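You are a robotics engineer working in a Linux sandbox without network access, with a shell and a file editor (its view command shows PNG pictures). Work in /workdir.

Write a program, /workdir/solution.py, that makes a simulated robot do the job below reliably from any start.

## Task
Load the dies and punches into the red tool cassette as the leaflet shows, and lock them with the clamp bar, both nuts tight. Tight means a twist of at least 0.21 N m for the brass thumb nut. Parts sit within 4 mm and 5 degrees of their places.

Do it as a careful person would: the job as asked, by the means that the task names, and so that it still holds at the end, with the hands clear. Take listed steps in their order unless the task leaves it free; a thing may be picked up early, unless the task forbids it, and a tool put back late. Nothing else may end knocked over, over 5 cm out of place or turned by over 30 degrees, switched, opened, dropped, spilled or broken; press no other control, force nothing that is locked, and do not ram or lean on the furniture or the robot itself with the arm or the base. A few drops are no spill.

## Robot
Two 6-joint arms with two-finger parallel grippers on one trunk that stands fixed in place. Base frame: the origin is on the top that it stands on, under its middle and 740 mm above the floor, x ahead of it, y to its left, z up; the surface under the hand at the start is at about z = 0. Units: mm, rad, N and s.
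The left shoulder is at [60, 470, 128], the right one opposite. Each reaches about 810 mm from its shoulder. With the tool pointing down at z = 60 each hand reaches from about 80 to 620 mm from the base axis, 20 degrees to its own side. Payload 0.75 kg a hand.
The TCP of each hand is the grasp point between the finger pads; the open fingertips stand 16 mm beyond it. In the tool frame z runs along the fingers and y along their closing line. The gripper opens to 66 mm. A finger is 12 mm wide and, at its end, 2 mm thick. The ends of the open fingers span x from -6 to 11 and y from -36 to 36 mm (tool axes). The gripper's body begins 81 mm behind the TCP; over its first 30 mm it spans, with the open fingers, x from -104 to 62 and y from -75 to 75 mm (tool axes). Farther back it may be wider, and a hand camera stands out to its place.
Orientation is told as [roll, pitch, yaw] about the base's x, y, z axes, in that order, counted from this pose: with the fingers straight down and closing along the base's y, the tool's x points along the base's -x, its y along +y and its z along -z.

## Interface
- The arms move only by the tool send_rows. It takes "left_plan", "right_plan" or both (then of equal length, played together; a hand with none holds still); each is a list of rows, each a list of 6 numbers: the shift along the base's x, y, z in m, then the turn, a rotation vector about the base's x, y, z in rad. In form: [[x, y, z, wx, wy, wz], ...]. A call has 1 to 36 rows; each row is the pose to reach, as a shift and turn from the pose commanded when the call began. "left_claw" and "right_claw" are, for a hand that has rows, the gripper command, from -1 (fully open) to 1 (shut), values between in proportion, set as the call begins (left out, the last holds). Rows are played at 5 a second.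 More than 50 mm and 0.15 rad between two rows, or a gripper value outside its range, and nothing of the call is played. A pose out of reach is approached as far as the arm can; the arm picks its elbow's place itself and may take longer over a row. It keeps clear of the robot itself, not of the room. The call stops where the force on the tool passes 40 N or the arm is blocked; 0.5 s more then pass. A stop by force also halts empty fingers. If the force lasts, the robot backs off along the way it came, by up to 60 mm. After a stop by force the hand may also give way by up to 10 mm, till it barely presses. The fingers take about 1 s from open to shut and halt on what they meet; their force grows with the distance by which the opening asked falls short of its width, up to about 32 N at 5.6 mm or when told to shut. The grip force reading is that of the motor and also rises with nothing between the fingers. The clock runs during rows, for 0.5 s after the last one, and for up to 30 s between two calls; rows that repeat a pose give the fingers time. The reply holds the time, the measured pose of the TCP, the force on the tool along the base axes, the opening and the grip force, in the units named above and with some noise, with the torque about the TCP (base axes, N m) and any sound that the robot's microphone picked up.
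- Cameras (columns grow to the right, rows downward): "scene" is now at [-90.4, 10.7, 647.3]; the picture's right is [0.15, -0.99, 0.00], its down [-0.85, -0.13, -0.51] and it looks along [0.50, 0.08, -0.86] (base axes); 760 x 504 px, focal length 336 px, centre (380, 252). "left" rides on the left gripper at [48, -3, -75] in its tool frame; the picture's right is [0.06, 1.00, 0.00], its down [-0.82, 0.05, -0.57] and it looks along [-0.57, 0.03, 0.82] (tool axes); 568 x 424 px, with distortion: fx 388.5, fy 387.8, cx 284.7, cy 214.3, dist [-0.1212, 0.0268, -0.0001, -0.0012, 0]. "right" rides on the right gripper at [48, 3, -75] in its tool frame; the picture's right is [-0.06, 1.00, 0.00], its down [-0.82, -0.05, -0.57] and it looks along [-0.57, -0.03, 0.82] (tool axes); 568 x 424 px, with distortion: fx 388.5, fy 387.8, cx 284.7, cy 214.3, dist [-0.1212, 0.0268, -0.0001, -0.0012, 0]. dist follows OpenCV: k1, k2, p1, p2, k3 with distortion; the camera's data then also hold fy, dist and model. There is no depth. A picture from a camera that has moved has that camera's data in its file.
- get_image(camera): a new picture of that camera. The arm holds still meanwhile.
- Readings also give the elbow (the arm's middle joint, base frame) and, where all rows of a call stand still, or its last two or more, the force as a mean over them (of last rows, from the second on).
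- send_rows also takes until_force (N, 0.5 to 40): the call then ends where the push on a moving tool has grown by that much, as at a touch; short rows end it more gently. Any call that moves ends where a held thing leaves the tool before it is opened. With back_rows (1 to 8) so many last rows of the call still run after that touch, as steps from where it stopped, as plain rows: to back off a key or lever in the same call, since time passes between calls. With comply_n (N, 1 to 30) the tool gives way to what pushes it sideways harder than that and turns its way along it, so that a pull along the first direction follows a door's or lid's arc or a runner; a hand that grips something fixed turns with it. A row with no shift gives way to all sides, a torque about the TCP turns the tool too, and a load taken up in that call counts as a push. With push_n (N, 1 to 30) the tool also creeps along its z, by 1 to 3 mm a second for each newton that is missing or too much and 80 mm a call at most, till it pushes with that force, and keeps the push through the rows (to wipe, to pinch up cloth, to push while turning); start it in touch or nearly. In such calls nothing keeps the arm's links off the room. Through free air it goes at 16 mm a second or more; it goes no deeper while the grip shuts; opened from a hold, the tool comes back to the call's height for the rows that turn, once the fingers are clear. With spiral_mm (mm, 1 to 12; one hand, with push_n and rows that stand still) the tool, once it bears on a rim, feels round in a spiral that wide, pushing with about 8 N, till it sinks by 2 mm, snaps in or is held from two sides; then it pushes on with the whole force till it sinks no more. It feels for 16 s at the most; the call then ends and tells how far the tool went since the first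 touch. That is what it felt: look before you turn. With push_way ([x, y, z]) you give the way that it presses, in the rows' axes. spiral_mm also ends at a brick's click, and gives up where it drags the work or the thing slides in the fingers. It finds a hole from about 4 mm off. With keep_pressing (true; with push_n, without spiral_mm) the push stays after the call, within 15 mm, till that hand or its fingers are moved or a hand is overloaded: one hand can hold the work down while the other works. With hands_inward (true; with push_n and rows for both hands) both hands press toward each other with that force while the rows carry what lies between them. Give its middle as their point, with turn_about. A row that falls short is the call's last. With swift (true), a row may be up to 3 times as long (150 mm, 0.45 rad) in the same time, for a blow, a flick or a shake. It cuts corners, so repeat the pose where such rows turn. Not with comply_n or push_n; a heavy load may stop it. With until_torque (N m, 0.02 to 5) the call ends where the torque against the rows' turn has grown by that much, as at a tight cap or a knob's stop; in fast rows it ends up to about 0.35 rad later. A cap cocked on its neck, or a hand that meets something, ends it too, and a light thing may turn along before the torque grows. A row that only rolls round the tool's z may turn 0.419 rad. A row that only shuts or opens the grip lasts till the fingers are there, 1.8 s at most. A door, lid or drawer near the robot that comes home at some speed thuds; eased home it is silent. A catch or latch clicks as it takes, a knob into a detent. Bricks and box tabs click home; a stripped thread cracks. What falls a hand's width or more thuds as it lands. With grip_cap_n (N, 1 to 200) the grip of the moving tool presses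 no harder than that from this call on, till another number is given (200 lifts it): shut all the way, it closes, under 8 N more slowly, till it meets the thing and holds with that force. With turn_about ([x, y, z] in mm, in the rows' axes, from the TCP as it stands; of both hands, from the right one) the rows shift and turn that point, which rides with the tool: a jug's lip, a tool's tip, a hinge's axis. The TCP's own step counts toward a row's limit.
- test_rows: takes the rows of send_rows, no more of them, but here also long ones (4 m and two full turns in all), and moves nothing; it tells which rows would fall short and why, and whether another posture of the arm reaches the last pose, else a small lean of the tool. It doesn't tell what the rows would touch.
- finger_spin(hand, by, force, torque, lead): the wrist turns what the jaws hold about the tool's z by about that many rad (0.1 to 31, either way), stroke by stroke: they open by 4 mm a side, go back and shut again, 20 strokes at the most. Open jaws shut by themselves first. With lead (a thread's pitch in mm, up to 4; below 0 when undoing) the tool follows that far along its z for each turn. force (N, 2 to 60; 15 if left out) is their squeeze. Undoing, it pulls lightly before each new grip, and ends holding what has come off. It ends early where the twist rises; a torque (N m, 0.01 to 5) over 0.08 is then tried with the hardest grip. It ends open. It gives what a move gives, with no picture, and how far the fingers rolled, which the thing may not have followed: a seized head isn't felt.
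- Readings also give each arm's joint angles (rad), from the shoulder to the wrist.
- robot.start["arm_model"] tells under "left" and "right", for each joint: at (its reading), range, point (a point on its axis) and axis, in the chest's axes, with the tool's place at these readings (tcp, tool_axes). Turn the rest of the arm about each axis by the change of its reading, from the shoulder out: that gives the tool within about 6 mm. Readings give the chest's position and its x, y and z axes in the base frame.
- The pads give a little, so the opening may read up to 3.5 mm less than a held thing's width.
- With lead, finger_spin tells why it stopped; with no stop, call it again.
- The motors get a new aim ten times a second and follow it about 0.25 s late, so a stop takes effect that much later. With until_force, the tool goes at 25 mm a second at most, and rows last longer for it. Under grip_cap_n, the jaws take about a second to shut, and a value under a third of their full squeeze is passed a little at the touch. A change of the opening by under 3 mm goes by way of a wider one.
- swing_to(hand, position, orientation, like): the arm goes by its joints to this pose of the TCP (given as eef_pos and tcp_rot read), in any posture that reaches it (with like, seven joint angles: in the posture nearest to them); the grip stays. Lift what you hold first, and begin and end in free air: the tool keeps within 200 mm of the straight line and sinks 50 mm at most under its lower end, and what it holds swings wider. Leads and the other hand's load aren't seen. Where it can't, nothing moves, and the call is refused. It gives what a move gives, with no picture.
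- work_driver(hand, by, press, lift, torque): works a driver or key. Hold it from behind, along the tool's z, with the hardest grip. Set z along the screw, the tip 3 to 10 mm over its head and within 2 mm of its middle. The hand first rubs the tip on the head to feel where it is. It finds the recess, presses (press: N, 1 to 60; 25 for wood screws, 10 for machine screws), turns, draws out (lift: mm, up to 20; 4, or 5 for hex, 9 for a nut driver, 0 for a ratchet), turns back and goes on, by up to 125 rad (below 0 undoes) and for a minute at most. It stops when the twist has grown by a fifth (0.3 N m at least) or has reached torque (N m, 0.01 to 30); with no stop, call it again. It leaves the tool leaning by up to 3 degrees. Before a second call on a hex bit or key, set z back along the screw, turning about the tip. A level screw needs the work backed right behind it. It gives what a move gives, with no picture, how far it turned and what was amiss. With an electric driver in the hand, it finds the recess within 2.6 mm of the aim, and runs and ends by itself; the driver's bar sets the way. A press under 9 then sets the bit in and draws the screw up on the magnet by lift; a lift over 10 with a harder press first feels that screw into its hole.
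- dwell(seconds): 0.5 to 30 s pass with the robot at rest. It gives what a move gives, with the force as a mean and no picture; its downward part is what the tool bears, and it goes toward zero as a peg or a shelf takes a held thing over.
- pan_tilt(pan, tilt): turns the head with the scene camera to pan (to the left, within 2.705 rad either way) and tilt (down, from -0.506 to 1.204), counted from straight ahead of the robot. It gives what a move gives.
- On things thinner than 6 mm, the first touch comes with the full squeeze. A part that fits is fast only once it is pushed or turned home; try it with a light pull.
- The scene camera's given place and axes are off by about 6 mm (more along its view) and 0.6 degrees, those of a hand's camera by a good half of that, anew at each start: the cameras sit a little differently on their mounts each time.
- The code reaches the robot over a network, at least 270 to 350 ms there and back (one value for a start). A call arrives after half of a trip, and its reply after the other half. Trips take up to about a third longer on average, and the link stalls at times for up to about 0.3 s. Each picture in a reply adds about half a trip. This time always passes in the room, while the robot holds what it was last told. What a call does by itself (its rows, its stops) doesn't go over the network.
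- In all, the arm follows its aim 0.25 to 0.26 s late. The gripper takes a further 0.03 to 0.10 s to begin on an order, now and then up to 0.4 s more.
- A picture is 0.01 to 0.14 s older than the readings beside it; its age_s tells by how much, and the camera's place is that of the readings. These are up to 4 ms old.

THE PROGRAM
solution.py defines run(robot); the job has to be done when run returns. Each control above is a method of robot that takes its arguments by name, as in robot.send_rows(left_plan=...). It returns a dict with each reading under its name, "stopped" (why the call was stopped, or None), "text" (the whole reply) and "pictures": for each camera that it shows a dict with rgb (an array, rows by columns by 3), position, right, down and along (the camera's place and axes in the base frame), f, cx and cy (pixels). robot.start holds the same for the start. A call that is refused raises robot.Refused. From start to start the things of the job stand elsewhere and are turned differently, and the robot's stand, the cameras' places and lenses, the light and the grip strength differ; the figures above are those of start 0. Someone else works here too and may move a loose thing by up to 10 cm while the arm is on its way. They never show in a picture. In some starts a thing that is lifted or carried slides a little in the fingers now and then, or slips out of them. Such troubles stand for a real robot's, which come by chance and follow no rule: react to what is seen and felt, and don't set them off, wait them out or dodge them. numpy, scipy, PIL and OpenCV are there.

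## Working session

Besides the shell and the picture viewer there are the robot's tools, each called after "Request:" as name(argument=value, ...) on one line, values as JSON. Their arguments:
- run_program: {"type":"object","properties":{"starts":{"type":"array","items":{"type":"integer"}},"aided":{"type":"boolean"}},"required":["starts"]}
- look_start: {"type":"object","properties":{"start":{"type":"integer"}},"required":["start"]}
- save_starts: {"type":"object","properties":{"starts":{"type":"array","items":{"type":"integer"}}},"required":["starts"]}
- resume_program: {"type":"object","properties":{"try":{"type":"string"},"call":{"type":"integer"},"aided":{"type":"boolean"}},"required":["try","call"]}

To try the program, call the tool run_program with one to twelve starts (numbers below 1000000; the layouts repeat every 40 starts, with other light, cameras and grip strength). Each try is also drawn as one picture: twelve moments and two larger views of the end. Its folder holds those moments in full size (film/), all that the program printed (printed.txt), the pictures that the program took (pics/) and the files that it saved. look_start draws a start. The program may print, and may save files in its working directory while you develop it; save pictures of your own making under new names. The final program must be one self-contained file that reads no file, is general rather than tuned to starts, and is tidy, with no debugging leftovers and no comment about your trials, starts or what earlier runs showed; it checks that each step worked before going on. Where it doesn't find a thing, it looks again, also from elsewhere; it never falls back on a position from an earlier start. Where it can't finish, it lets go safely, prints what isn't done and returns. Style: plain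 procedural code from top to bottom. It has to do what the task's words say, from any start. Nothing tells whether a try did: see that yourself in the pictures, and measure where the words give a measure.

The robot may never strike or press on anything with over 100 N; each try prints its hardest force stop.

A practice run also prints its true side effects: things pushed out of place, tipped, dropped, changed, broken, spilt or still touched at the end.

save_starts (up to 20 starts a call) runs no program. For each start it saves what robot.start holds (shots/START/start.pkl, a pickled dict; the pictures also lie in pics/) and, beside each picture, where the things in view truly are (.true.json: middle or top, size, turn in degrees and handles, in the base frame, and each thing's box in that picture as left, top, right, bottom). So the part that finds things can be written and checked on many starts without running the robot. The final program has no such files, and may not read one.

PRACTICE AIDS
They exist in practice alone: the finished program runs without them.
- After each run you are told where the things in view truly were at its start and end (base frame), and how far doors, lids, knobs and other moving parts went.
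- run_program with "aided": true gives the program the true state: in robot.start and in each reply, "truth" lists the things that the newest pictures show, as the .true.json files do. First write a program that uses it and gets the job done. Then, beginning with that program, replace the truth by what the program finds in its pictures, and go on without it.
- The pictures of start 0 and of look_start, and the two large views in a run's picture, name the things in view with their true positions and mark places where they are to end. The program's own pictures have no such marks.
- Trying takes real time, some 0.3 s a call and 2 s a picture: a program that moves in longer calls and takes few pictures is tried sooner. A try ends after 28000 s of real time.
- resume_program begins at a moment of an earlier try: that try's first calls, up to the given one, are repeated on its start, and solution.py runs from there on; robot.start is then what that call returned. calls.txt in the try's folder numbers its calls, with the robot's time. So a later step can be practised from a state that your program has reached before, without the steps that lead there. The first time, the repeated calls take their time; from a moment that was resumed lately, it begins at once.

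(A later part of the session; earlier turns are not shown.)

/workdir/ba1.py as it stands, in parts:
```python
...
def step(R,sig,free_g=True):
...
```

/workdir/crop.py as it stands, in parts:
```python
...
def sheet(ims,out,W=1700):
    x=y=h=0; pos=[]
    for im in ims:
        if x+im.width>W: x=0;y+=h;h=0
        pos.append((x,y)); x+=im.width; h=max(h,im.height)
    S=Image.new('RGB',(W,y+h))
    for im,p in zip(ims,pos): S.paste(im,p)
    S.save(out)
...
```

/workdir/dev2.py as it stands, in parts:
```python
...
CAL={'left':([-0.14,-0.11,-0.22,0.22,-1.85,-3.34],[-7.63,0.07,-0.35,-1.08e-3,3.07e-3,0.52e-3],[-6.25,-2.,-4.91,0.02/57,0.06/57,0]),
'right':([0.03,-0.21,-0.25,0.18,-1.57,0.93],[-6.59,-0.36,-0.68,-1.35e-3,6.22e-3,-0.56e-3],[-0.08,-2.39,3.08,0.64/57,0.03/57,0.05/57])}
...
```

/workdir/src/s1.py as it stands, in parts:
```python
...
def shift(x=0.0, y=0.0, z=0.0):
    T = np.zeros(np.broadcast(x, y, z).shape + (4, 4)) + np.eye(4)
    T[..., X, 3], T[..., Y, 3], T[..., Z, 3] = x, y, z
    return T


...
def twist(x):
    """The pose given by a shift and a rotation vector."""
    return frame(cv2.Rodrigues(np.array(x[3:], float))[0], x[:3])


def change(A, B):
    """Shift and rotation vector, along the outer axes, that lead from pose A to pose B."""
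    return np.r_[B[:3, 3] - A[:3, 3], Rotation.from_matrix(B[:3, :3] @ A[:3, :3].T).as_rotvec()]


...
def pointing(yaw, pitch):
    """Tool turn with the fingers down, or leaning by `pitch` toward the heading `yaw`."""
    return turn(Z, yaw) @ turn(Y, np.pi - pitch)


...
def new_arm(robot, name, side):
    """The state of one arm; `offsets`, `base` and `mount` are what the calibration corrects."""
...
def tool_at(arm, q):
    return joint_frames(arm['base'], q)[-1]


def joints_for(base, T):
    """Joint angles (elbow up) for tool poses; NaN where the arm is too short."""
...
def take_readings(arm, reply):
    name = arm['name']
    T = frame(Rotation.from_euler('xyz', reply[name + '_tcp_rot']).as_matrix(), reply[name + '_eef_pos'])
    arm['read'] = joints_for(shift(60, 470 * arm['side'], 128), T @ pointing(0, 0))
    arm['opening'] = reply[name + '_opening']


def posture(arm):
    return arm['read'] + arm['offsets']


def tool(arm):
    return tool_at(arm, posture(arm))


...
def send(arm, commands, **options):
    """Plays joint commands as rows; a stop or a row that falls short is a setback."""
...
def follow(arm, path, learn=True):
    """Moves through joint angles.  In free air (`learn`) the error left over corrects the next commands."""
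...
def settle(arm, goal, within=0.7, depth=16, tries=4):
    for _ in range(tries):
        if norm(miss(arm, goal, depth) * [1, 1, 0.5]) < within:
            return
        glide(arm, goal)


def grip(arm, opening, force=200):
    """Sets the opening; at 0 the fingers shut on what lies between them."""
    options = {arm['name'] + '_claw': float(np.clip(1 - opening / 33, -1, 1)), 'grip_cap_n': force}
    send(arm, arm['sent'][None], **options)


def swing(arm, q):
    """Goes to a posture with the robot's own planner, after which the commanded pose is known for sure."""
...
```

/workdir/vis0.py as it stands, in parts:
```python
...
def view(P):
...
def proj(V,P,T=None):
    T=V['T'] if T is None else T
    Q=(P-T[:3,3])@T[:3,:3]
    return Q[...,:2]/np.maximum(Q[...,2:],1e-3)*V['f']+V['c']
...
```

```bash
cd /workdir; grep -n "218.3" runs/020_start0/calls.txt; cat > solution.py <<'EOF'
import sys,time,pickle
sys.path.insert(0,'/workdir/src'); sys.path.insert(0,'/workdir')
from s1 import *
import dev2
np.set_printoptions(precision=1,suppress=True,linewidth=200)
def run(robot):
    a=new_arm(robot,'right',-1); c=dev2.CAL['right']; a['offsets']=np.radians(c[0]); a['base']=twist(np.array(c[1]))@a['base']
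    last=[robot.start]; orig=robot.send_rows
    class R:
        def __getattr__(s,n):
            def f(**k): last[0]=getattr(robot,n)(**k); return last[0]
            return f
    a['robot']=R()
    def tw(): return -1000*change(tool_at(a,a['read']),tool_at(a,a['sent']))[5]
    def show(tag):
        o=last[0]; print(tag,o['clock'],tool(a)[:3,3],[(t['centre'][2],t['yaw']) for t in o['truth'] if 'nut' in t['name'] and t['centre'][0]<400],'q6 %.3f lag %.0f'%(a['read'][5],tw()),'tq',o['right_ft_torque'],o['right_opening'],o['right_grip_force'],[l[:80] for l in o['text'].split('\n') if not l.startswith(('clock','left','right','chest','head','stops'))])
    show('s'); grip(a,0); show('hard')
    send(a,a['sent']+np.outer([.5,1,1],[0,0,0,0,0,0.2])); show('turn')
    for j in range(26): send(a,a['sent']+np.outer([1,1],[0,0,0,0,0,0.025])); show('  more')
    grip(a,40); show('open')
    grip(a,0); show('hard')
    for j in range(14): send(a,a['sent']+np.outer([1,1],[0,0,0,0,0,-0.025])); show('  undo')
    grip(a,40); show('open')
EOF
```

```text
111:111 218.3 s send_rows
```

Request:
resume_program(try="020_start0", call=111, aided=true)

```text
start 0: the program ran to its end; ended at 278 s after 45 calls; force stops 0; side effects: none; picture: runs/021_start0/film.png
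truly, at the start (base frame, mm): green-banded die middle [211.0, 476.0, 17.0], turned 12.0 degrees; red-banded die middle [323.0, 212.0, 10.0], turned -63.0 degrees; blue-banded die middle [345.0, 485.0, 17.0], turned -14.0 degrees; yellow-banded die middle [145.0, 205.0, 30.0], turned 171.0 degrees; ear punch middle [469.0, -227.0, 40.0], turned -63.0 degrees; orange-banded punch middle [452.0, -343.0, 40.0], turned -121.0 degrees; blue-banded punch middle [127.0, -145.0, 40.0], turned 12.0 degrees; ear punch middle [423.0, -149.0, 40.0], turned -160.0 degrees; clamp bar middle [409.0, 67.0, 47.0], turned -80.0 degrees; brass thumb nut middle [452.0, 264.0, 9.0], turned 44.0 degrees; brass thumb nut middle [333.0, -139.0, 9.0], turned -40.0 degrees; leaflet middle [598.0, 96.0, 133.0], turned -93.0 degrees; ring binder middle [620.0, 560.0, 159.0], turned -88.0 degrees
truly, at the end (base frame, mm): green-banded die middle [211.0, 476.0, 17.0], turned 12.0 degrees; red-banded die middle [323.0, 212.0, 10.0], turned -63.0 degrees; yellow-banded die middle [145.0, 205.0, 30.0], turned 171.0 degrees; ear punch middle [469.0, -227.0, 40.0], turned -63.0 degrees; orange-banded punch middle [452.0, -343.0, 40.0], turned -121.0 degrees; blue-banded punch middle [127.0, -145.0, 40.0], turned 12.0 degrees; ear punch middle [423.0, -149.0, 40.0], turned -160.0 degrees; clamp bar middle [290.0, 30.0, 79.0], turned -90.0 degrees; brass thumb nut middle [452.0, 264.0, 9.0], turned 44.0 degrees; brass thumb nut middle [290.0, -88.0, 49.0], turned 66.0 degrees; leaflet middle [598.0, 96.0, 133.0], turned -93.0 degrees
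more 245.9 [288.6 -88.   64.5] [(49.0, 48.0)] q6 1.046 lag 18 tq [0.03, 0.09, 0.43] 28.2 29.7 []
  more 247.1 [288.2 -88.   64.4] [(49.0, 48.0)] q6 1.071 lag 19 tq [0.3, -0.11, 0.4] 28.2 29.6 []
  more 248.4 [287.8 -87.9  64.4] [(49.0, 48.0)] q6 1.100 lag 16 tq [0.29, -0.09, 0.37] 28.4 29.5 []
  more 249.8 [287.6 -88.   64.6] [(49.0, 48.0)] q6 1.116 lag 25 tq [0.14, -0.13, 0.39] 28.4 29.9 []
  more 251.0 [287.1 -87.8  64.6] [(49.0, 48.0)] q6 1.147 lag 19 tq [0.25, -0.24, 0.4] 28.5 30.4 []
  more 252.3 [286.5 -87.5  64.9] [(49.0, 48.0)] q6 1.195 lag -1 tq [0.34, -0.22, 0.07] 28.5 28.7 []
  more 253.6 [286.4 -87.4  64.9] [(49.0, 48.0)] q6 1.204 lag 15 tq [0.2, -0.21, 0.21] 28.2 29.0 []
  more 254.9 [286.2 -87.3  64.9] [(49.0, 48.0)] q6 1.218 lag 26 tq [-0.14, 0.11, 0.39] 28.2 28.6 []
open 256.6 [286.2 -87.5  64.8] [(49.0, 48.0)] q6 1.218 lag 26 tq [-0.26, 0.25, 0.0] 40.2 0.1 []
hard 257.9 [286.2 -87.4  64.7] [(49.0, 48.0)] q6 1.218 lag 26 tq [-0.18, 0.28, -0.03] 28.4 32.1 []
  undo 259.2 [286.2 -87.3  64.7] [(49.0, 48.0)] q6 1.218 lag 1 tq [-0.12, -0.06, 0.06] 28.4 32.0 []
  undo 260.5 [286.2 -87.4  64.7] [(49.0, 49.0)] q6 1.202 lag -8 tq [0.08, -0.17, -0.05] 28.4 32.2 []
  undo 261.8 [286.2 -87.5  64.7] [(49.0, 50.0)] q6 1.175 lag -7 tq [0.15, -0.23, -0.05] 28.4 32.7 []
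  undo 263.0 [286.1 -87.6  64.8] [(49.0, 51.0)] q6 1.155 lag -11 tq [0.31, -0.24, -0.02] 28.3 31.8 []
  undo 264.4 [286.1 -87.7  64.8] [(49.0, 53.0)] q6 1.127 lag -8 tq [0.31, -0.21, -0.01] 28.3 32.1 []
  undo 265.6 [286.1 -87.8  64.8] [(49.0, 54.0)] q6 1.101 lag -7 tq [0.3, -0.25, -0.04] 28.3 32.1 []
  undo 266.9 [286.1 -87.9  64.8] [(49.0, 56.0)] q6 1.077 lag -10 tq [0.32, -0.29, -0.05] 28.3 31.7 []
  undo 268.2 [286.1 -88.   64.8] [(49.0, 57.0)] q6 1.053 lag -10 tq [0.38, -0.23, -0.03] 28.3 32.0 []
  undo 269.5 [286.1 -87.6  64.5] [(49.0, 59.0)] q6 1.024 lag -7 tq [0.51, -0.28, -0.04] 28.3 31.9 []
  undo 270.8 [286.  -87.7  64.5] [(49.0, 60.0)] q6 0.998 lag -6 tq [0.53, -0.29, -0.03] 28.3 32.0 []
  undo 272.1 [286.  -87.8  64.4] [(49.0, 61.0)] q6 0.977 lag -10 tq [0.47, -0.3, -0.03] 28.3 32.1 []
  undo 273.4 [286.  -87.9  64.5] [(49.0, 63.0)] q6 0.952 lag -11 tq [0.4, -0.29, -0.07] 28.3 32.3 []
  undo 274.7 [286.  -88.   64.5] [(49.0, 64.0)] q6 0.922 lag -9 tq [0.06, -0.28, -0.03] 28.3 31.8 []
  undo 276.0 [286.1 -88.1  64.5] [(49.0, 66.0)] q6 0.895 lag -8 tq [0.38, -0.26, -0.03] 28.3 31.8 []
open 277.7 [286.  -88.7  64.4] [(49.0, 66.0)] q6 0.896 lag -8 tq [-0.2, 0.19, -0.01] 40.0 0.1 []
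```

```bash
cd /workdir; cat runs/021_start0/printed.txt | cut -c1-220 | head -32
```

```text
s 218.3 [290.2 -88.4  64.3] [(49.0, 68.0)] q6 0.376 lag -0 tq [0.11, -0.28, 0.12] 29.3 9.3 []
hard 219.9 [290.2 -88.4  64.3] [(49.0, 67.0)] q6 0.381 lag -7 tq [-0.43, 0.18, 0.02] 29.0 30.9 []
turn 221.4 [290.2 -88.4  64.3] [(49.0, 56.0)] q6 0.585 lag -8 tq [0.52, -0.18, 0.04] 29.0 31.7 []
  more 222.7 [290.1 -88.4  64.3] [(49.0, 55.0)] q6 0.608 lag -6 tq [-0.23, 0.36, 0.06] 29.0 31.5 []
  more 224.0 [290.1 -88.4  64.3] [(49.0, 53.0)] q6 0.632 lag -5 tq [-0.2, 0.32, 0.03] 29.0 31.1 []
  more 225.3 [290.1 -88.4  64.3] [(49.0, 52.0)] q6 0.656 lag -3 tq [-0.18, 0.23, 0.06] 29.0 31.4 []
  more 226.5 [290.1 -88.4  64.3] [(49.0, 51.0)] q6 0.680 lag 0 tq [0.28, -0.36, 0.1] 29.0 32.0 []
  more 227.9 [290.1 -88.4  64.3] [(49.0, 50.0)] q6 0.702 lag 2 tq [0.2, -0.44, 0.13] 29.0 31.1 []
  more 229.2 [290.1 -88.4  64.3] [(49.0, 48.0)] q6 0.732 lag -3 tq [-0.09, 0.02, 0.11] 29.0 31.2 []
  more 230.4 [290.  -88.4  64.3] [(49.0, 48.0)] q6 0.747 lag 8 tq [-0.02, 0.09, 0.17] 29.0 30.7 []
  more 231.7 [289.9 -88.4  64.3] [(49.0, 48.0)] q6 0.778 lag 4 tq [0.05, 0.06, 0.18] 28.8 30.8 []
  more 233.0 [289.8 -88.4  64.3] [(49.0, 48.0)] q6 0.805 lag 2 tq [0.06, 0.0, 0.15] 28.7 30.5 []
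  more 234.3 [289.7 -88.2  64.3] [(49.0, 48.0)] q6 0.837 lag -4 tq [0.32, -0.27, 0.04] 28.7 29.6 []
  more 235.6 [289.4 -88.2  64.3] [(49.0, 48.0)] q6 0.863 lag -5 tq [-0.27, 0.17, 0.06] 28.3 29.5 []
  more 236.9 [289.3 -88.2  64.3] [(49.0, 48.0)] q6 0.883 lag 1 tq [-0.03, 0.09, 0.08] 28.3 29.1 []
  more 238.2 [289.  -88.   64.4] [(49.0, 48.0)] q6 0.908 lag 3 tq [0.26, -0.33, 0.21] 28.2 29.2 []
  more 239.5 [289.  -88.1  64.4] [(49.0, 48.0)] q6 0.929 lag 7 tq [-0.11, 0.1, 0.14] 28.2 28.8 []
  more 240.7 [288.9 -88.1  64.4] [(49.0, 48.0)] q6 0.947 lag 13 tq [0.15, 0.0, 0.22] 28.1 29.0 []
  more 242.0 [288.9 -88.1  64.4] [(49.0, 48.0)] q6 0.974 lag 12 tq [0.37, -0.12, 0.3] 28.1 29.1 []
  more 243.3 [288.9 -88.1  64.4] [(49.0, 48.0)] q6 0.996 lag 15 tq [0.16, 0.02, 0.28] 28.1 29.2 []
  more 244.6 [288.8 -88.1  64.5] [(49.0, 48.0)] q6 1.018 lag 20 tq [0.16, 0.01, 0.33] 28.1 28.7 []
  more 245.9 [288.6 -88.   64.5] [(49.0, 48.0)] q6 1.046 lag 18 tq [0.03, 0.09, 0.43] 28.2 29.7 []
  more 247.1 [288.2 -88.   64.4] [(49.0, 48.0)] q6 1.071 lag 19 tq [0.3, -0.11, 0.4] 28.2 29.6 []
  more 248.4 [287.8 -87.9  64.4] [(49.0, 48.0)] q6 1.100 lag 16 tq [0.29, -0.09, 0.37] 28.4 29.5 []
  more 249.8 [287.6 -88.   64.6] [(49.0, 48.0)] q6 1.116 lag 25 tq [0.14, -0.13, 0.39] 28.4 29.9 []
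  more 251.0 [287.1 -87.8  64.6] [(49.0, 48.0)] q6 1.147 lag 19 tq [0.25, -0.24, 0.4] 28.5 30.4 []
  more 252.3 [286.5 -87.5  64.9] [(49.0, 48.0)] q6 1.195 lag -1 tq [0.34, -0.22, 0.07] 28.5 28.7 []
  more 253.6 [286.4 -87.4  64.9] [(49.0, 48.0)] q6 1.204 lag 15 tq [0.2, -0.21, 0.21] 28.2 29.0 []
  more 254.9 [286.2 -87.3  64.9] [(49.0, 48.0)] q6 1.218 lag 26 tq [-0.14, 0.11, 0.39] 28.2 28.6 []
open 256.6 [286.2 -87.5  64.8] [(49.0, 48.0)] q6 1.218 lag 26 tq [-0.26, 0.25, 0.0] 40.2 0.1 []
hard 257.9 [286.2 -87.4  64.7] [(49.0, 48.0)] q6 1.218 lag 26 tq [-0.18, 0.28, -0.03] 28.4 32.1 []
  undo 259.2 [286.2 -87.3  64.7] [(49.0, 48.0)] q6 1.218 lag 1 tq [-0.12, -0.06, 0.06] 28.4 32.0 []
```

```bash
cd /workdir; cat > solution.py <<'EOF'
import sys,time,pickle
sys.path.insert(0,'/workdir/src'); sys.path.insert(0,'/workdir')
from s1 import *
import dev2
np.set_printoptions(precision=1,suppress=True,linewidth=200)
def run(robot):
    a=new_arm(robot,'right',-1); c=dev2.CAL['right']; a['offsets']=np.radians(c[0]); a['base']=twist(np.array(c[1]))@a['base']
    last=[robot.start]; orig=robot.send_rows
    class R:
        def __getattr__(s,n):
            def f(**k): last[0]=getattr(robot,n)(**k); return last[0]
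            return f
    a['robot']=R()
    def tw(): return -1000*change(tool_at(a,a['read']),tool_at(a,a['sent']))[5]
    def show(tag):
        o=last[0]; print(tag,o['clock'],tool(a)[:3,3],[(t['centre'][2],t['yaw']) for t in o['truth'] if 'nut' in t['name'] and t['centre'][0]<400],'q6 %.3f lag %.0f'%(a['read'][5],tw()),'tq',o['right_ft_torque'][2],o['right_opening'],o['right_grip_force'],[l[:120] for l in o['text'].split('\n') if not l.startswith(('clock','left','right','chest','head','stops'))])
    def at(z,spin):
        q=joints_for(a['base'],shift(290.2,-88.2,z)@pointing(0,0)); q[5]=spin; return q
    def down(z,spin):
        grip(a,42); follow(a,np.array([at(zz,a['read'][5]) for zz in (72,80,100)])); swing(a,at(100,spin))
        follow(a,np.array([at(zz,spin) for zz in (90,82,76,72)])); follow(a,np.array([at(zz,spin) for zz in (68,z)])); settle(a,tool_at(a,at(z,spin))); grip(a,0); show('shut')
        a['way'][:]=0; a['way'][5]=1; follow(a,posture(a)[None],False)
    def undo():
        for j in range(3): send(a,a['sent']+np.outer([1,1],[0,0,0,0,0,-0.025])); show('  undo')
    show('s')
    take_readings(a,a['robot'].finger_spin(hand='right',by=2,torque=0.35,lead=1.25,force=30)); a['sent']=a['read']; show('spin')
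    down(64,0); undo()
    for z in (64,60,57):
        down(z,0)
        for j in range(5): send(a,a['sent']+np.outer([.5,1],[0,0,0,0,0,0.12])); show('turn')
    down(60,0)
    try: send(a,a['sent']+np.outer(np.arange(1,9),[0,0,0,0,0,0.08]),until_torque=0.25)
    except Setback: pass
    show('ut')
    down(60,0); undo()
    grip(a,40); show('open')
EOF
```

```text
(no output)
```

Request:
resume_program(try="020_start0", call=111, aided=true)

```text
start 0: the program ran to its end; ended at 351 s after 82 calls; force stops 0; side effects: none; picture: runs/022_start0/film.png
truly, at the start (base frame, mm): green-banded die middle [211.0, 476.0, 17.0], turned 12.0 degrees; red-banded die middle [323.0, 212.0, 10.0], turned -63.0 degrees; blue-banded die middle [345.0, 485.0, 17.0], turned -14.0 degrees; yellow-banded die middle [145.0, 205.0, 30.0], turned 171.0 degrees; ear punch middle [469.0, -227.0, 40.0], turned -63.0 degrees; orange-banded punch middle [452.0, -343.0, 40.0], turned -121.0 degrees; blue-banded punch middle [127.0, -145.0, 40.0], turned 12.0 degrees; ear punch middle [423.0, -149.0, 40.0], turned -160.0 degrees; clamp bar middle [409.0, 67.0, 47.0], turned -80.0 degrees; brass thumb nut middle [452.0, 264.0, 9.0], turned 44.0 degrees; brass thumb nut middle [333.0, -139.0, 9.0], turned -40.0 degrees; leaflet middle [598.0, 96.0, 133.0], turned -93.0 degrees; ring binder middle [620.0, 560.0, 159.0], turned -88.0 degrees
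truly, at the end (base frame, mm): green-banded die middle [211.0, 476.0, 17.0], turned 12.0 degrees; red-banded die middle [323.0, 212.0, 10.0], turned -63.0 degrees; yellow-banded die middle [145.0, 205.0, 30.0], turned 171.0 degrees; ear punch middle [469.0, -227.0, 40.0], turned -63.0 degrees; orange-banded punch middle [452.0, -343.0, 40.0], turned -121.0 degrees; blue-banded punch middle [127.0, -145.0, 40.0], turned 12.0 degrees; ear punch middle [423.0, -149.0, 40.0], turned -160.0 degrees; clamp bar middle [290.0, 30.0, 79.0], turned -90.0 degrees; brass thumb nut middle [452.0, 264.0, 9.0], turned 44.0 degrees; brass thumb nut middle [290.0, -88.0, 49.0], turned 50.0 degrees; leaflet middle [598.0, 96.0, 133.0], turned -93.0 degrees
.013 lag 4 tq 0.07 29.0 32.0 []
  undo 250.6 [289.5 -89.5  63.3] [(49.0, 52.0)] q6 -0.024 lag -10 tq -0.05 28.9 31.3 []
  undo 251.9 [289.5 -89.6  63.3] [(49.0, 54.0)] q6 -0.056 lag -3 tq -0.07 28.9 32.0 []
  undo 253.2 [289.6 -89.6  63.3] [(49.0, 55.0)] q6 -0.080 lag -6 tq -0.12 28.9 31.5 []
shut 267.2 [290.4 -87.9  65.9] [(49.0, 55.0)] q6 -0.022 lag -1 tq -0.04 29.1 31.8 []
turn 270.0 [290.4 -87.9  65.9] [(49.0, 49.0)] q6 0.093 lag 9 tq 0.12 29.1 32.4 []
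turn 271.2 [290.6 -87.8  66. ] [(49.0, 48.0)] q6 0.203 lag 19 tq 0.27 29.1 32.1 []
turn 272.5 [290.6 -87.8  66.1] [(49.0, 48.0)] q6 0.328 lag 14 tq 0.08 28.7 31.7 []
turn 273.9 [290.6 -87.8  66.1] [(49.0, 48.0)] q6 0.443 lag 20 tq 0.32 28.5 32.1 []
turn 275.1 [290.1 -88.2  65.9] [(49.0, 48.0)] q6 0.543 lag 41 tq 0.52 28.5 31.8 []
shut 290.8 [289.7 -89.2  58.5] [(49.0, 48.0)] q6 -0.020 lag -1 tq -0.03 28.4 32.1 []
turn 293.4 [288.8 -89.9  58.4] [(49.0, 48.0)] q6 0.071 lag 33 tq 0.41 28.6 32.0 []
turn 294.7 [288.  -90.3  58.3] [(49.0, 48.0)] q6 0.201 lag 27 tq 0.36 28.5 32.4 []
turn 296.2 [286.1 -90.9  58.4] [(49.0, 48.0)] q6 0.326 lag 25 tq 0.32 27.8 31.8 []
turn 297.5 [285.3 -91.3  58.1] [(49.0, 48.0)] q6 0.430 lag 37 tq 0.48 27.9 32.2 []
turn 298.8 [285.7 -90.2  57.9] [(49.0, 48.0)] q6 0.560 lag 27 tq 0.19 27.8 32.1 []
shut 313.8 [290.3 -88.5  57.2] [(49.0, 48.0)] q6 -0.013 lag 2 tq -0.04 28.5 32.1 []
turn 316.4 [289.7 -88.9  56.9] [(49.0, 48.0)] q6 0.074 lag 37 tq 0.56 28.8 32.2 []
turn 317.6 [288.2 -90.1  56.9] [(49.0, 48.0)] q6 0.210 lag 21 tq 0.32 28.7 31.8 []
turn 318.9 [286.8 -90.1  57. ] [(49.0, 48.0)] q6 0.334 lag 19 tq 0.15 28.4 31.8 []
turn 320.3 [288.4 -89.1  56.9] [(49.0, 48.0)] q6 0.448 lag 23 tq 0.23 28.4 31.5 []
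turn 321.6 [288.5 -89.   56.9] [(49.0, 48.0)] q6 0.555 lag 35 tq 0.41 28.4 32.2 []
shut 331.2 [290.1 -88.4  57.8] [(49.0, 48.0)] q6 -0.013 lag 1 tq 0.04 28.3 31.9 []
ut 335.0 [287.5 -90.2  57.8] [(49.0, 48.0)] q6 0.232 lag -0 tq -0.09 28.3 32.2 ['stopped in row 4 (right hand): the torque grew by the amount asked; the commanded pose is now the measured one']
shut 344.3 [290.  -88.4  59.8] [(49.0, 48.0)] q6 -0.014 lag -0 tq 0.02 28.2 32.1 []
  undo 346.9 [290.  -88.4  59.8] [(49.0, 48.0)] q6 -0.026 lag -10 tq -0.15 28.1 32.2 []
  undo 348.1 [290.1 -88.4  59.8] [(49.0, 49.0)] q6 -0.052 lag -10 tq -0.16 28.1 32.1 []
  undo 349.4 [290.  -88.4  59.8] [(49.0, 50.0)] q6 -0.078 lag -7 tq -0.11 28.1 32.6 []
open 350.7 [290.  -88.4  59.8] [(49.0, 50.0)] q6 -0.082 lag -4 tq -0.07 40.5 0.1 []
```

```bash
cd /workdir; cat runs/022_start0/printed.txt | cut -c1-300 | head -12
```

```text
s 218.3 [290.2 -88.4  64.3] [(49.0, 68.0)] q6 0.376 lag -0 tq 0.12 29.3 9.3 []
spin 233.1 [287.1 -86.6  63.8] [(49.0, 52.0)] q6 1.534 lag -0 tq -0.1 45.1 0.1 ['fingers rolled: 0.716', 'strokes: 2', 'stopped: the twist at the wrist rose to the torque asked for']
shut 248.0 [289.6 -89.5  63.4] [(49.0, 52.0)] q6 -0.013 lag 4 tq 0.07 29.0 32.0 []
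  undo 250.6 [289.5 -89.5  63.3] [(49.0, 52.0)] q6 -0.024 lag -10 tq -0.05 28.9 31.3 []
  undo 251.9 [289.5 -89.6  63.3] [(49.0, 54.0)] q6 -0.056 lag -3 tq -0.07 28.9 32.0 []
  undo 253.2 [289.6 -89.6  63.3] [(49.0, 55.0)] q6 -0.080 lag -6 tq -0.12 28.9 31.5 []
shut 267.2 [290.4 -87.9  65.9] [(49.0, 55.0)] q6 -0.022 lag -1 tq -0.04 29.1 31.8 []
turn 270.0 [290.4 -87.9  65.9] [(49.0, 49.0)] q6 0.093 lag 9 tq 0.12 29.1 32.4 []
turn 271.2 [290.6 -87.8  66. ] [(49.0, 48.0)] q6 0.203 lag 19 tq 0.27 29.1 32.1 []
turn 272.5 [290.6 -87.8  66.1] [(49.0, 48.0)] q6 0.328 lag 14 tq 0.08 28.7 31.7 []
turn 273.9 [290.6 -87.8  66.1] [(49.0, 48.0)] q6 0.443 lag 20 tq 0.32 28.5 32.1 []
turn 275.1 [290.1 -88.2  65.9] [(49.0, 48.0)] q6 0.543 lag 41 tq 0.52 28.5 31.8 []
```

```bash
cd /workdir
cat > t1.py <<'EOF'
import pickle,numpy as np,cv2
from vis0 import view
from PIL import Image
from crop import sheet
ims=[]
for s,idx in ((0,(1,22)),(7,(3,16)),(21,(4,17)),(26,(0,20)),(39,(2,18)),(5,(1,15))):
    L=pickle.load(open(f'runs/014_start{s}/log.pkl','rb'))
    P=[o['pictures'][k['camera']] for n,k,o in L if n=='get_image' and k['camera']!='scene']
    for i in idx:
        im=view(P[i])['img']; l=np.log(cv2.GaussianBlur(np.clip(im,0,255),(0,0),1)+4)
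        c=np.dstack([l[...,2]-l[...,0],l[...,1]-(l[...,0]+l[...,2])/2]); m=c[...,0]>0.3; ref=np.median(c[m],0); print(s,i,ref,np.percentile(c[m],[16,84],axis=0).ravel(),np.median(im[m],0))
        d=np.clip((ref[0]-c[...,0])/ref[0]*200+30,0,255)
        ims.append(Image.fromarray((255*(np.clip(im,0,255)/255)**.7).astype(np.uint8)).resize((465,345))); ims.append(Image.fromarray(d.astype(np.uint8)).convert('RGB').resize((465,345)))
sheet(ims,'pics/a.png',1860)
EOF
python3 t1.py
```

```text
0 1 [ 0.3630185  -0.01910162] [ 0.32416582 -0.02682638  0.41681931 -0.01186514] [54.104305 64.899864 80.77818 ]
0 22 [ 0.378237  -0.0135808] [ 0.34056574 -0.02276611  0.4240903  -0.0044523 ] [42.072098 50.977413 63.18959 ]
7 3 [ 0.4304682  -0.01675582] [ 0.38035334 -0.02678047  0.48255605 -0.00668526] [33.303917 42.02571  54.29932 ]
7 16 [ 0.5572293  -0.01694489] [ 0.51373606 -0.02418137  0.59940929 -0.00972309] [50.088646 66.742134 91.43236 ]
21 4 [0.44995666 0.00989485] [ 0.40274315 -0.00214922  0.50674067  0.02198058] [32.733845 42.0782   52.875946]
21 17 [ 0.38076997 -0.00497913] [ 0.33522731 -0.01501703  0.42824241  0.00328339] [51.100018 62.       76.25274 ]
26 0 [ 0.408993   -0.01852632] [ 0.38157177 -0.02490616  0.44296598 -0.012609  ] [51.70242  63.073494 80.073395]
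26 20 [ 0.44377398 -0.0112915 ] [ 0.40371386 -0.01853202  0.48873763 -0.00359869] [44.58009  56.343605 72.63774 ]
39 2 [ 0.42091584 -0.02095985] [ 0.36962282 -0.02848911  0.47710251 -0.01239826] [45.946564 57.143837 74.03982 ]
39 18 [ 0.36462045 -0.03076363] [ 0.32158352 -0.03717207  0.42175851 -0.02374304] [50.895515 60.04646  75.82812 ]
5 1 [ 0.3381648  -0.01034451] [ 0.31141281 -0.01614475  0.37985392 -0.00432135] [62.765877 74.78374  91.097046]
5 15 [ 0.45750475 -0.01010275] [ 0.40908262 -0.01772703  0.50376628 -0.0019767 ] [38.950565 49.74535  64.149254]
```

View /workdir/pics/a.png

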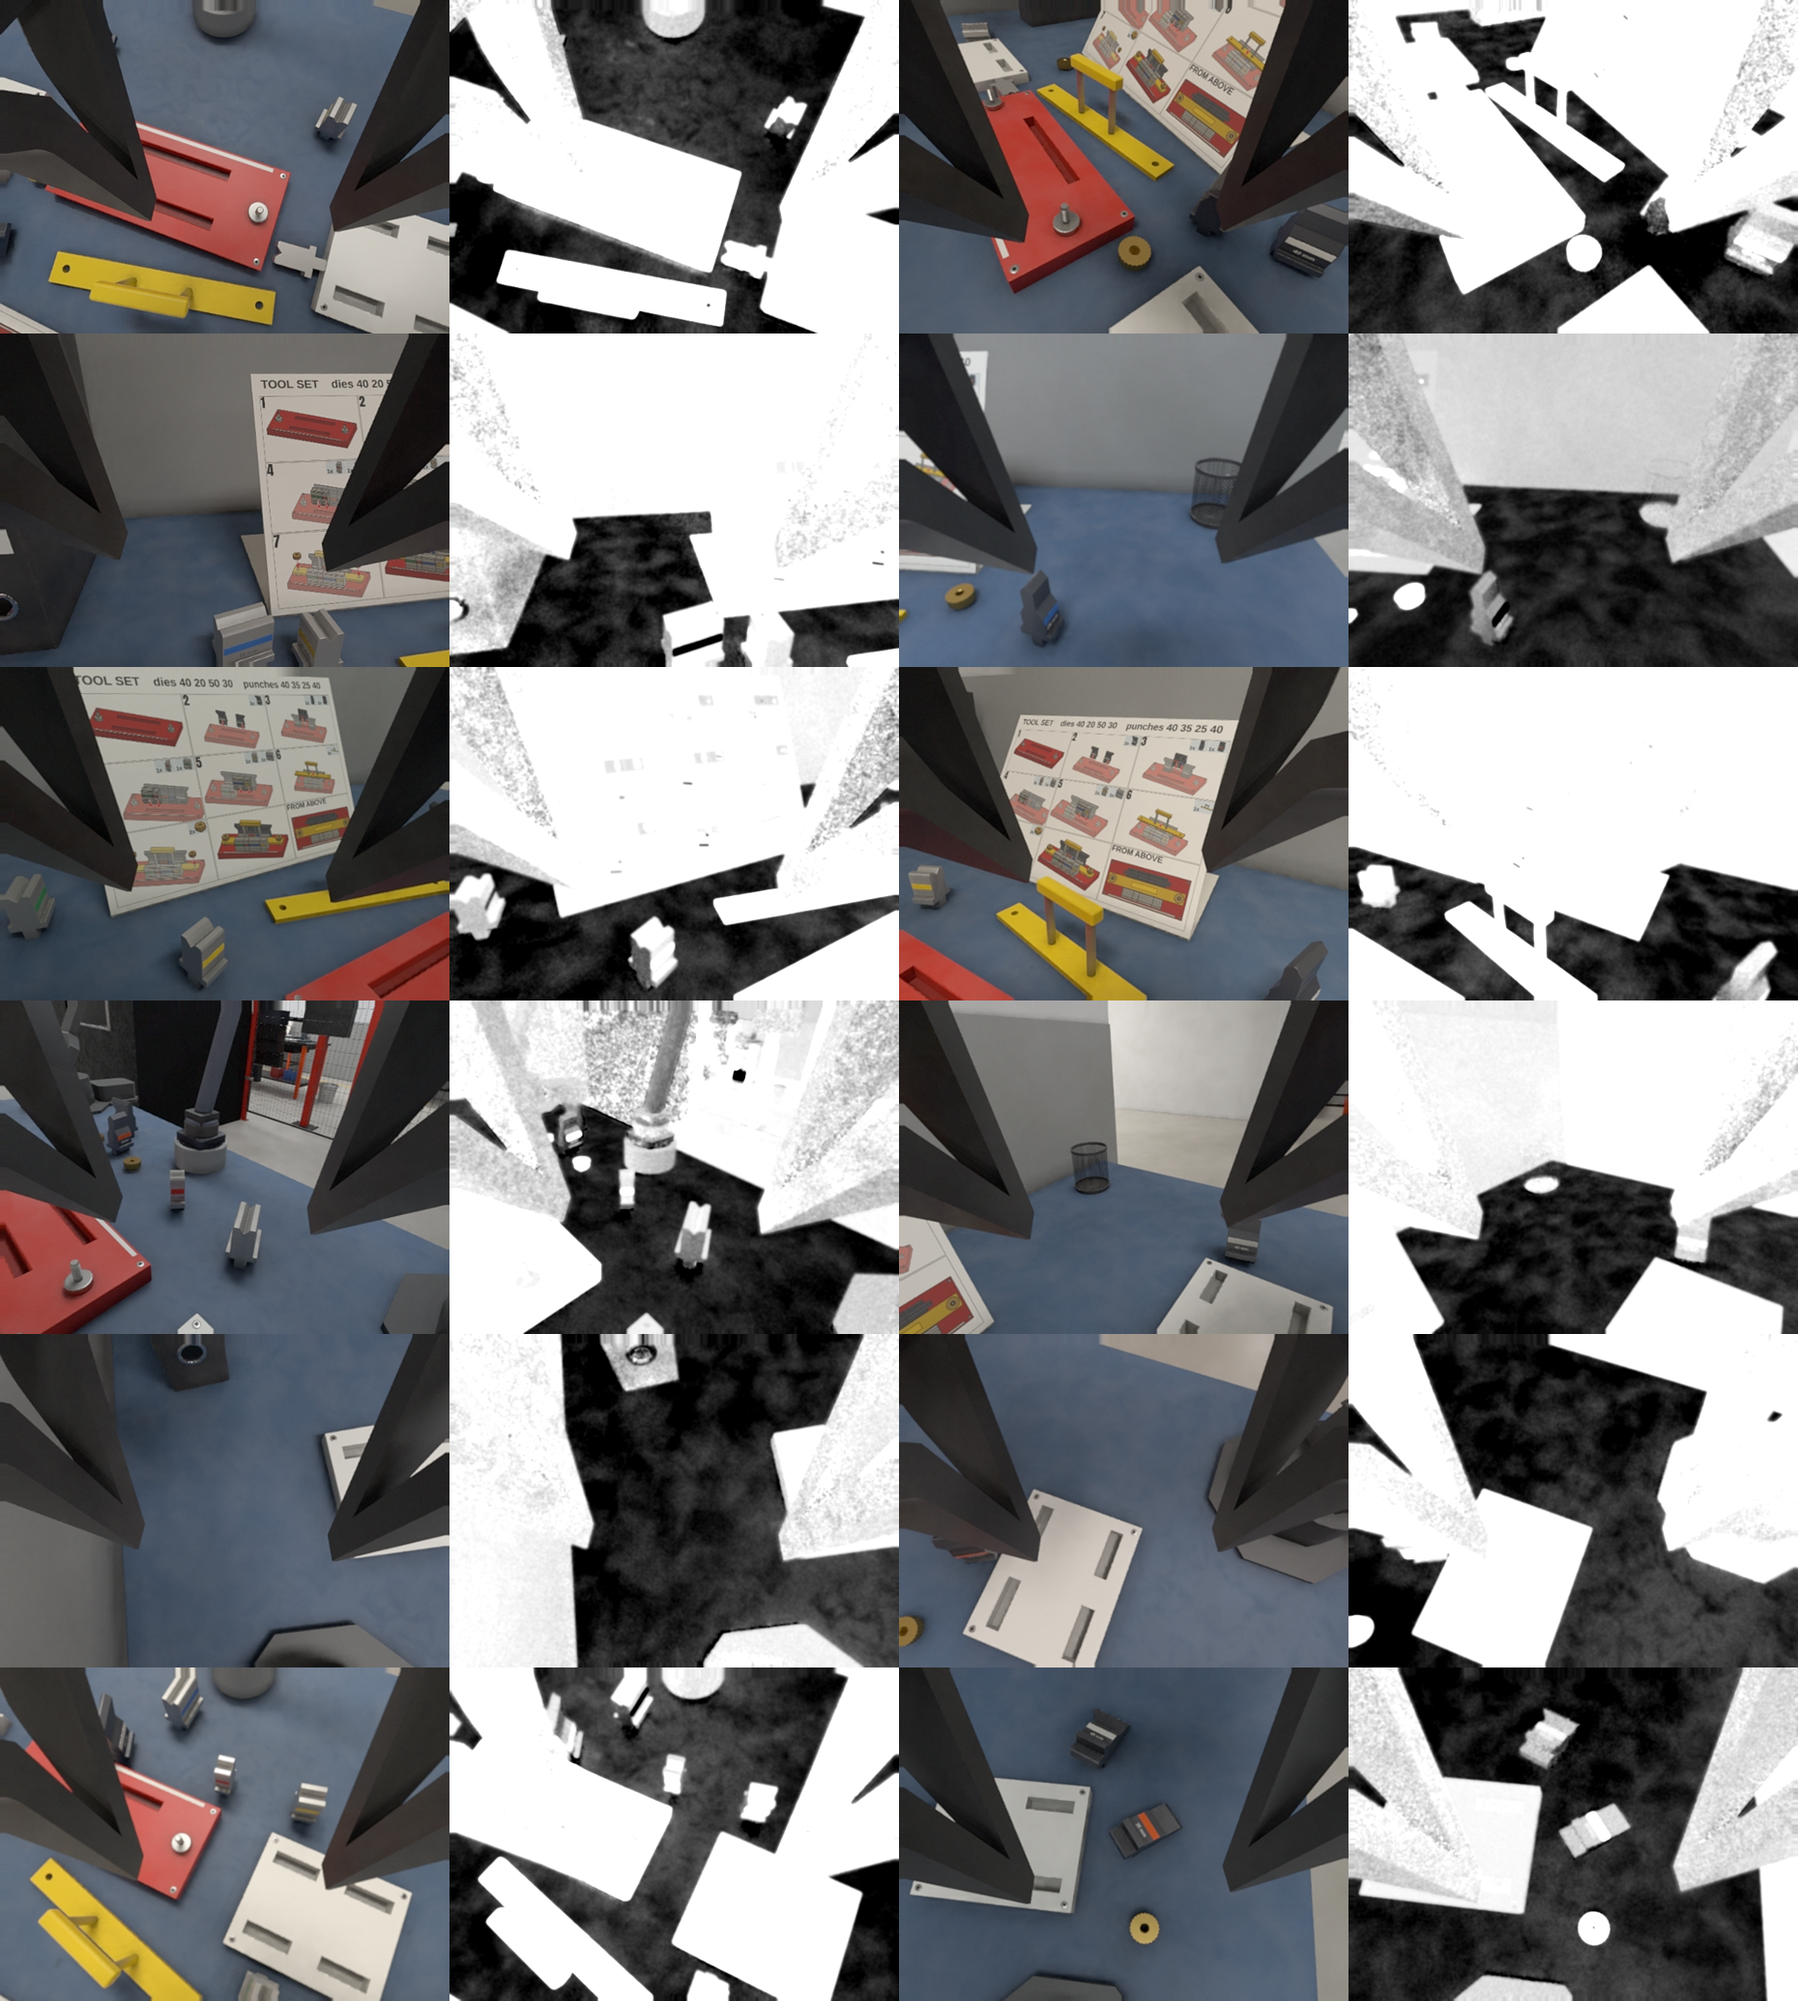

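```bash
cd /workdir; cat > t1.py <<'EOF'
import pickle,numpy as np,cv2
from vis0 import *
from PIL import Image
from crop import sheet
ims=[]
gx,gy=np.meshgrid(np.arange(900,-250,-3.),np.arange(800,-800,-3.),indexing='ij'); G=np.dstack([gx,gy,0*gx])
for s in (0,5,7,21,26,39):
    L=pickle.load(open(f'runs/014_start{s}/log.pkl','rb'))
    V=view(L[4][2]['pictures']['scene']); im=V['img']; l=np.log(cv2.GaussianBlur(np.clip(im,0,255),(0,0),.8)+4)
    c=l[...,2]-l[...,0]; m=c>0.25; ref=np.median(c[m],0); print(s,ref,np.percentile(c[m],[16,84],axis=0).ravel(),np.median(im[m],0),V['f'],V['T'][:3,3],L[3][0],L[3][1],[ (n,k) for n,k,o in L[1:3]] if s==0 else '')
    d=np.clip((ref-c)/ref*200+30,0,255); uv=proj(V,G).astype(np.float32)
    g=(255*(np.clip(im,0,255)/255)**.6)
    a=cv2.remap(g,uv[...,0],uv[...,1],cv2.INTER_LINEAR); b=cv2.remap(d.astype(np.float32),uv[...,0],uv[...,1],cv2.INTER_LINEAR)
    if s in (5,26,39): ims.append(Image.fromarray(a.astype(np.uint8)))
    ims.append(Image.fromarray(b.astype(np.uint8)).convert('RGB'))
sheet(ims,'pics/a.png',1602)
EOF
python3 t1.py
```

```text
0 0.5069959 [0.45747111 0.55860739] [47. 64. 82.] 336.2 [-9.060e+01  1.000e-01  6.463e+02] pan_tilt {'pan': 0, 'tilt': 1.05} [('swing_to', {'hand': 'left', 'position': [250.00000000000009, 450.0, 279.99999999999994], 'orientation': [-9.450529659918854e-18, 0.0, 6.9007678246788406e-18], 'like': [0.10487693873023389, -0.5363426411313539, 0.0, 1.8931931653950789, -0.0, 1.7847421293260681, 0.1048769387302339]}), ('swing_to', {'hand': 'right', 'position': [250.00000000000009, -450.0, 279.99999999999994], 'orientation': [9.450529659918854e-18, 0.0, -6.9007678246788406e-18], 'like': [0.10487693873023389, -0.5363426411313539, 0.0, 1.8931931653950789, 0.0, 1.7847421293260681, 0.1048769387302339]})]
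5 0.40424323 [0.35932688 0.45147992] [38. 48. 59.] 344.2 [-9.070e+01  1.000e-01  6.462e+02] pan_tilt {'pan': 0, 'tilt': 1.05} 
7 0.5485238 [0.4979707  0.60073563] [47. 62. 85.] 393.8 [-9.080e+01 -1.000e-01  6.461e+02] pan_tilt {'pan': 0, 'tilt': 1.05} 
21 0.4283309 [0.38141285 0.47798539] [46. 58. 73.] 350.9 [-9.070e+01  1.000e-01  6.462e+02] pan_tilt {'pan': 0, 'tilt': 1.05} 
26 0.4547472 [0.40972748 0.50469027] [47. 60. 77.] 366.1 [-9.060e+01 -1.000e-01  6.463e+02] pan_tilt {'pan': 0, 'tilt': 1.05} 
39 0.37400603 [0.32999281 0.42366858] [41. 48. 61.] 327.3 [-9.080e+01 -1.000e-01  6.461e+02] pan_tilt {'pan': 0, 'tilt': 1.05} 
```

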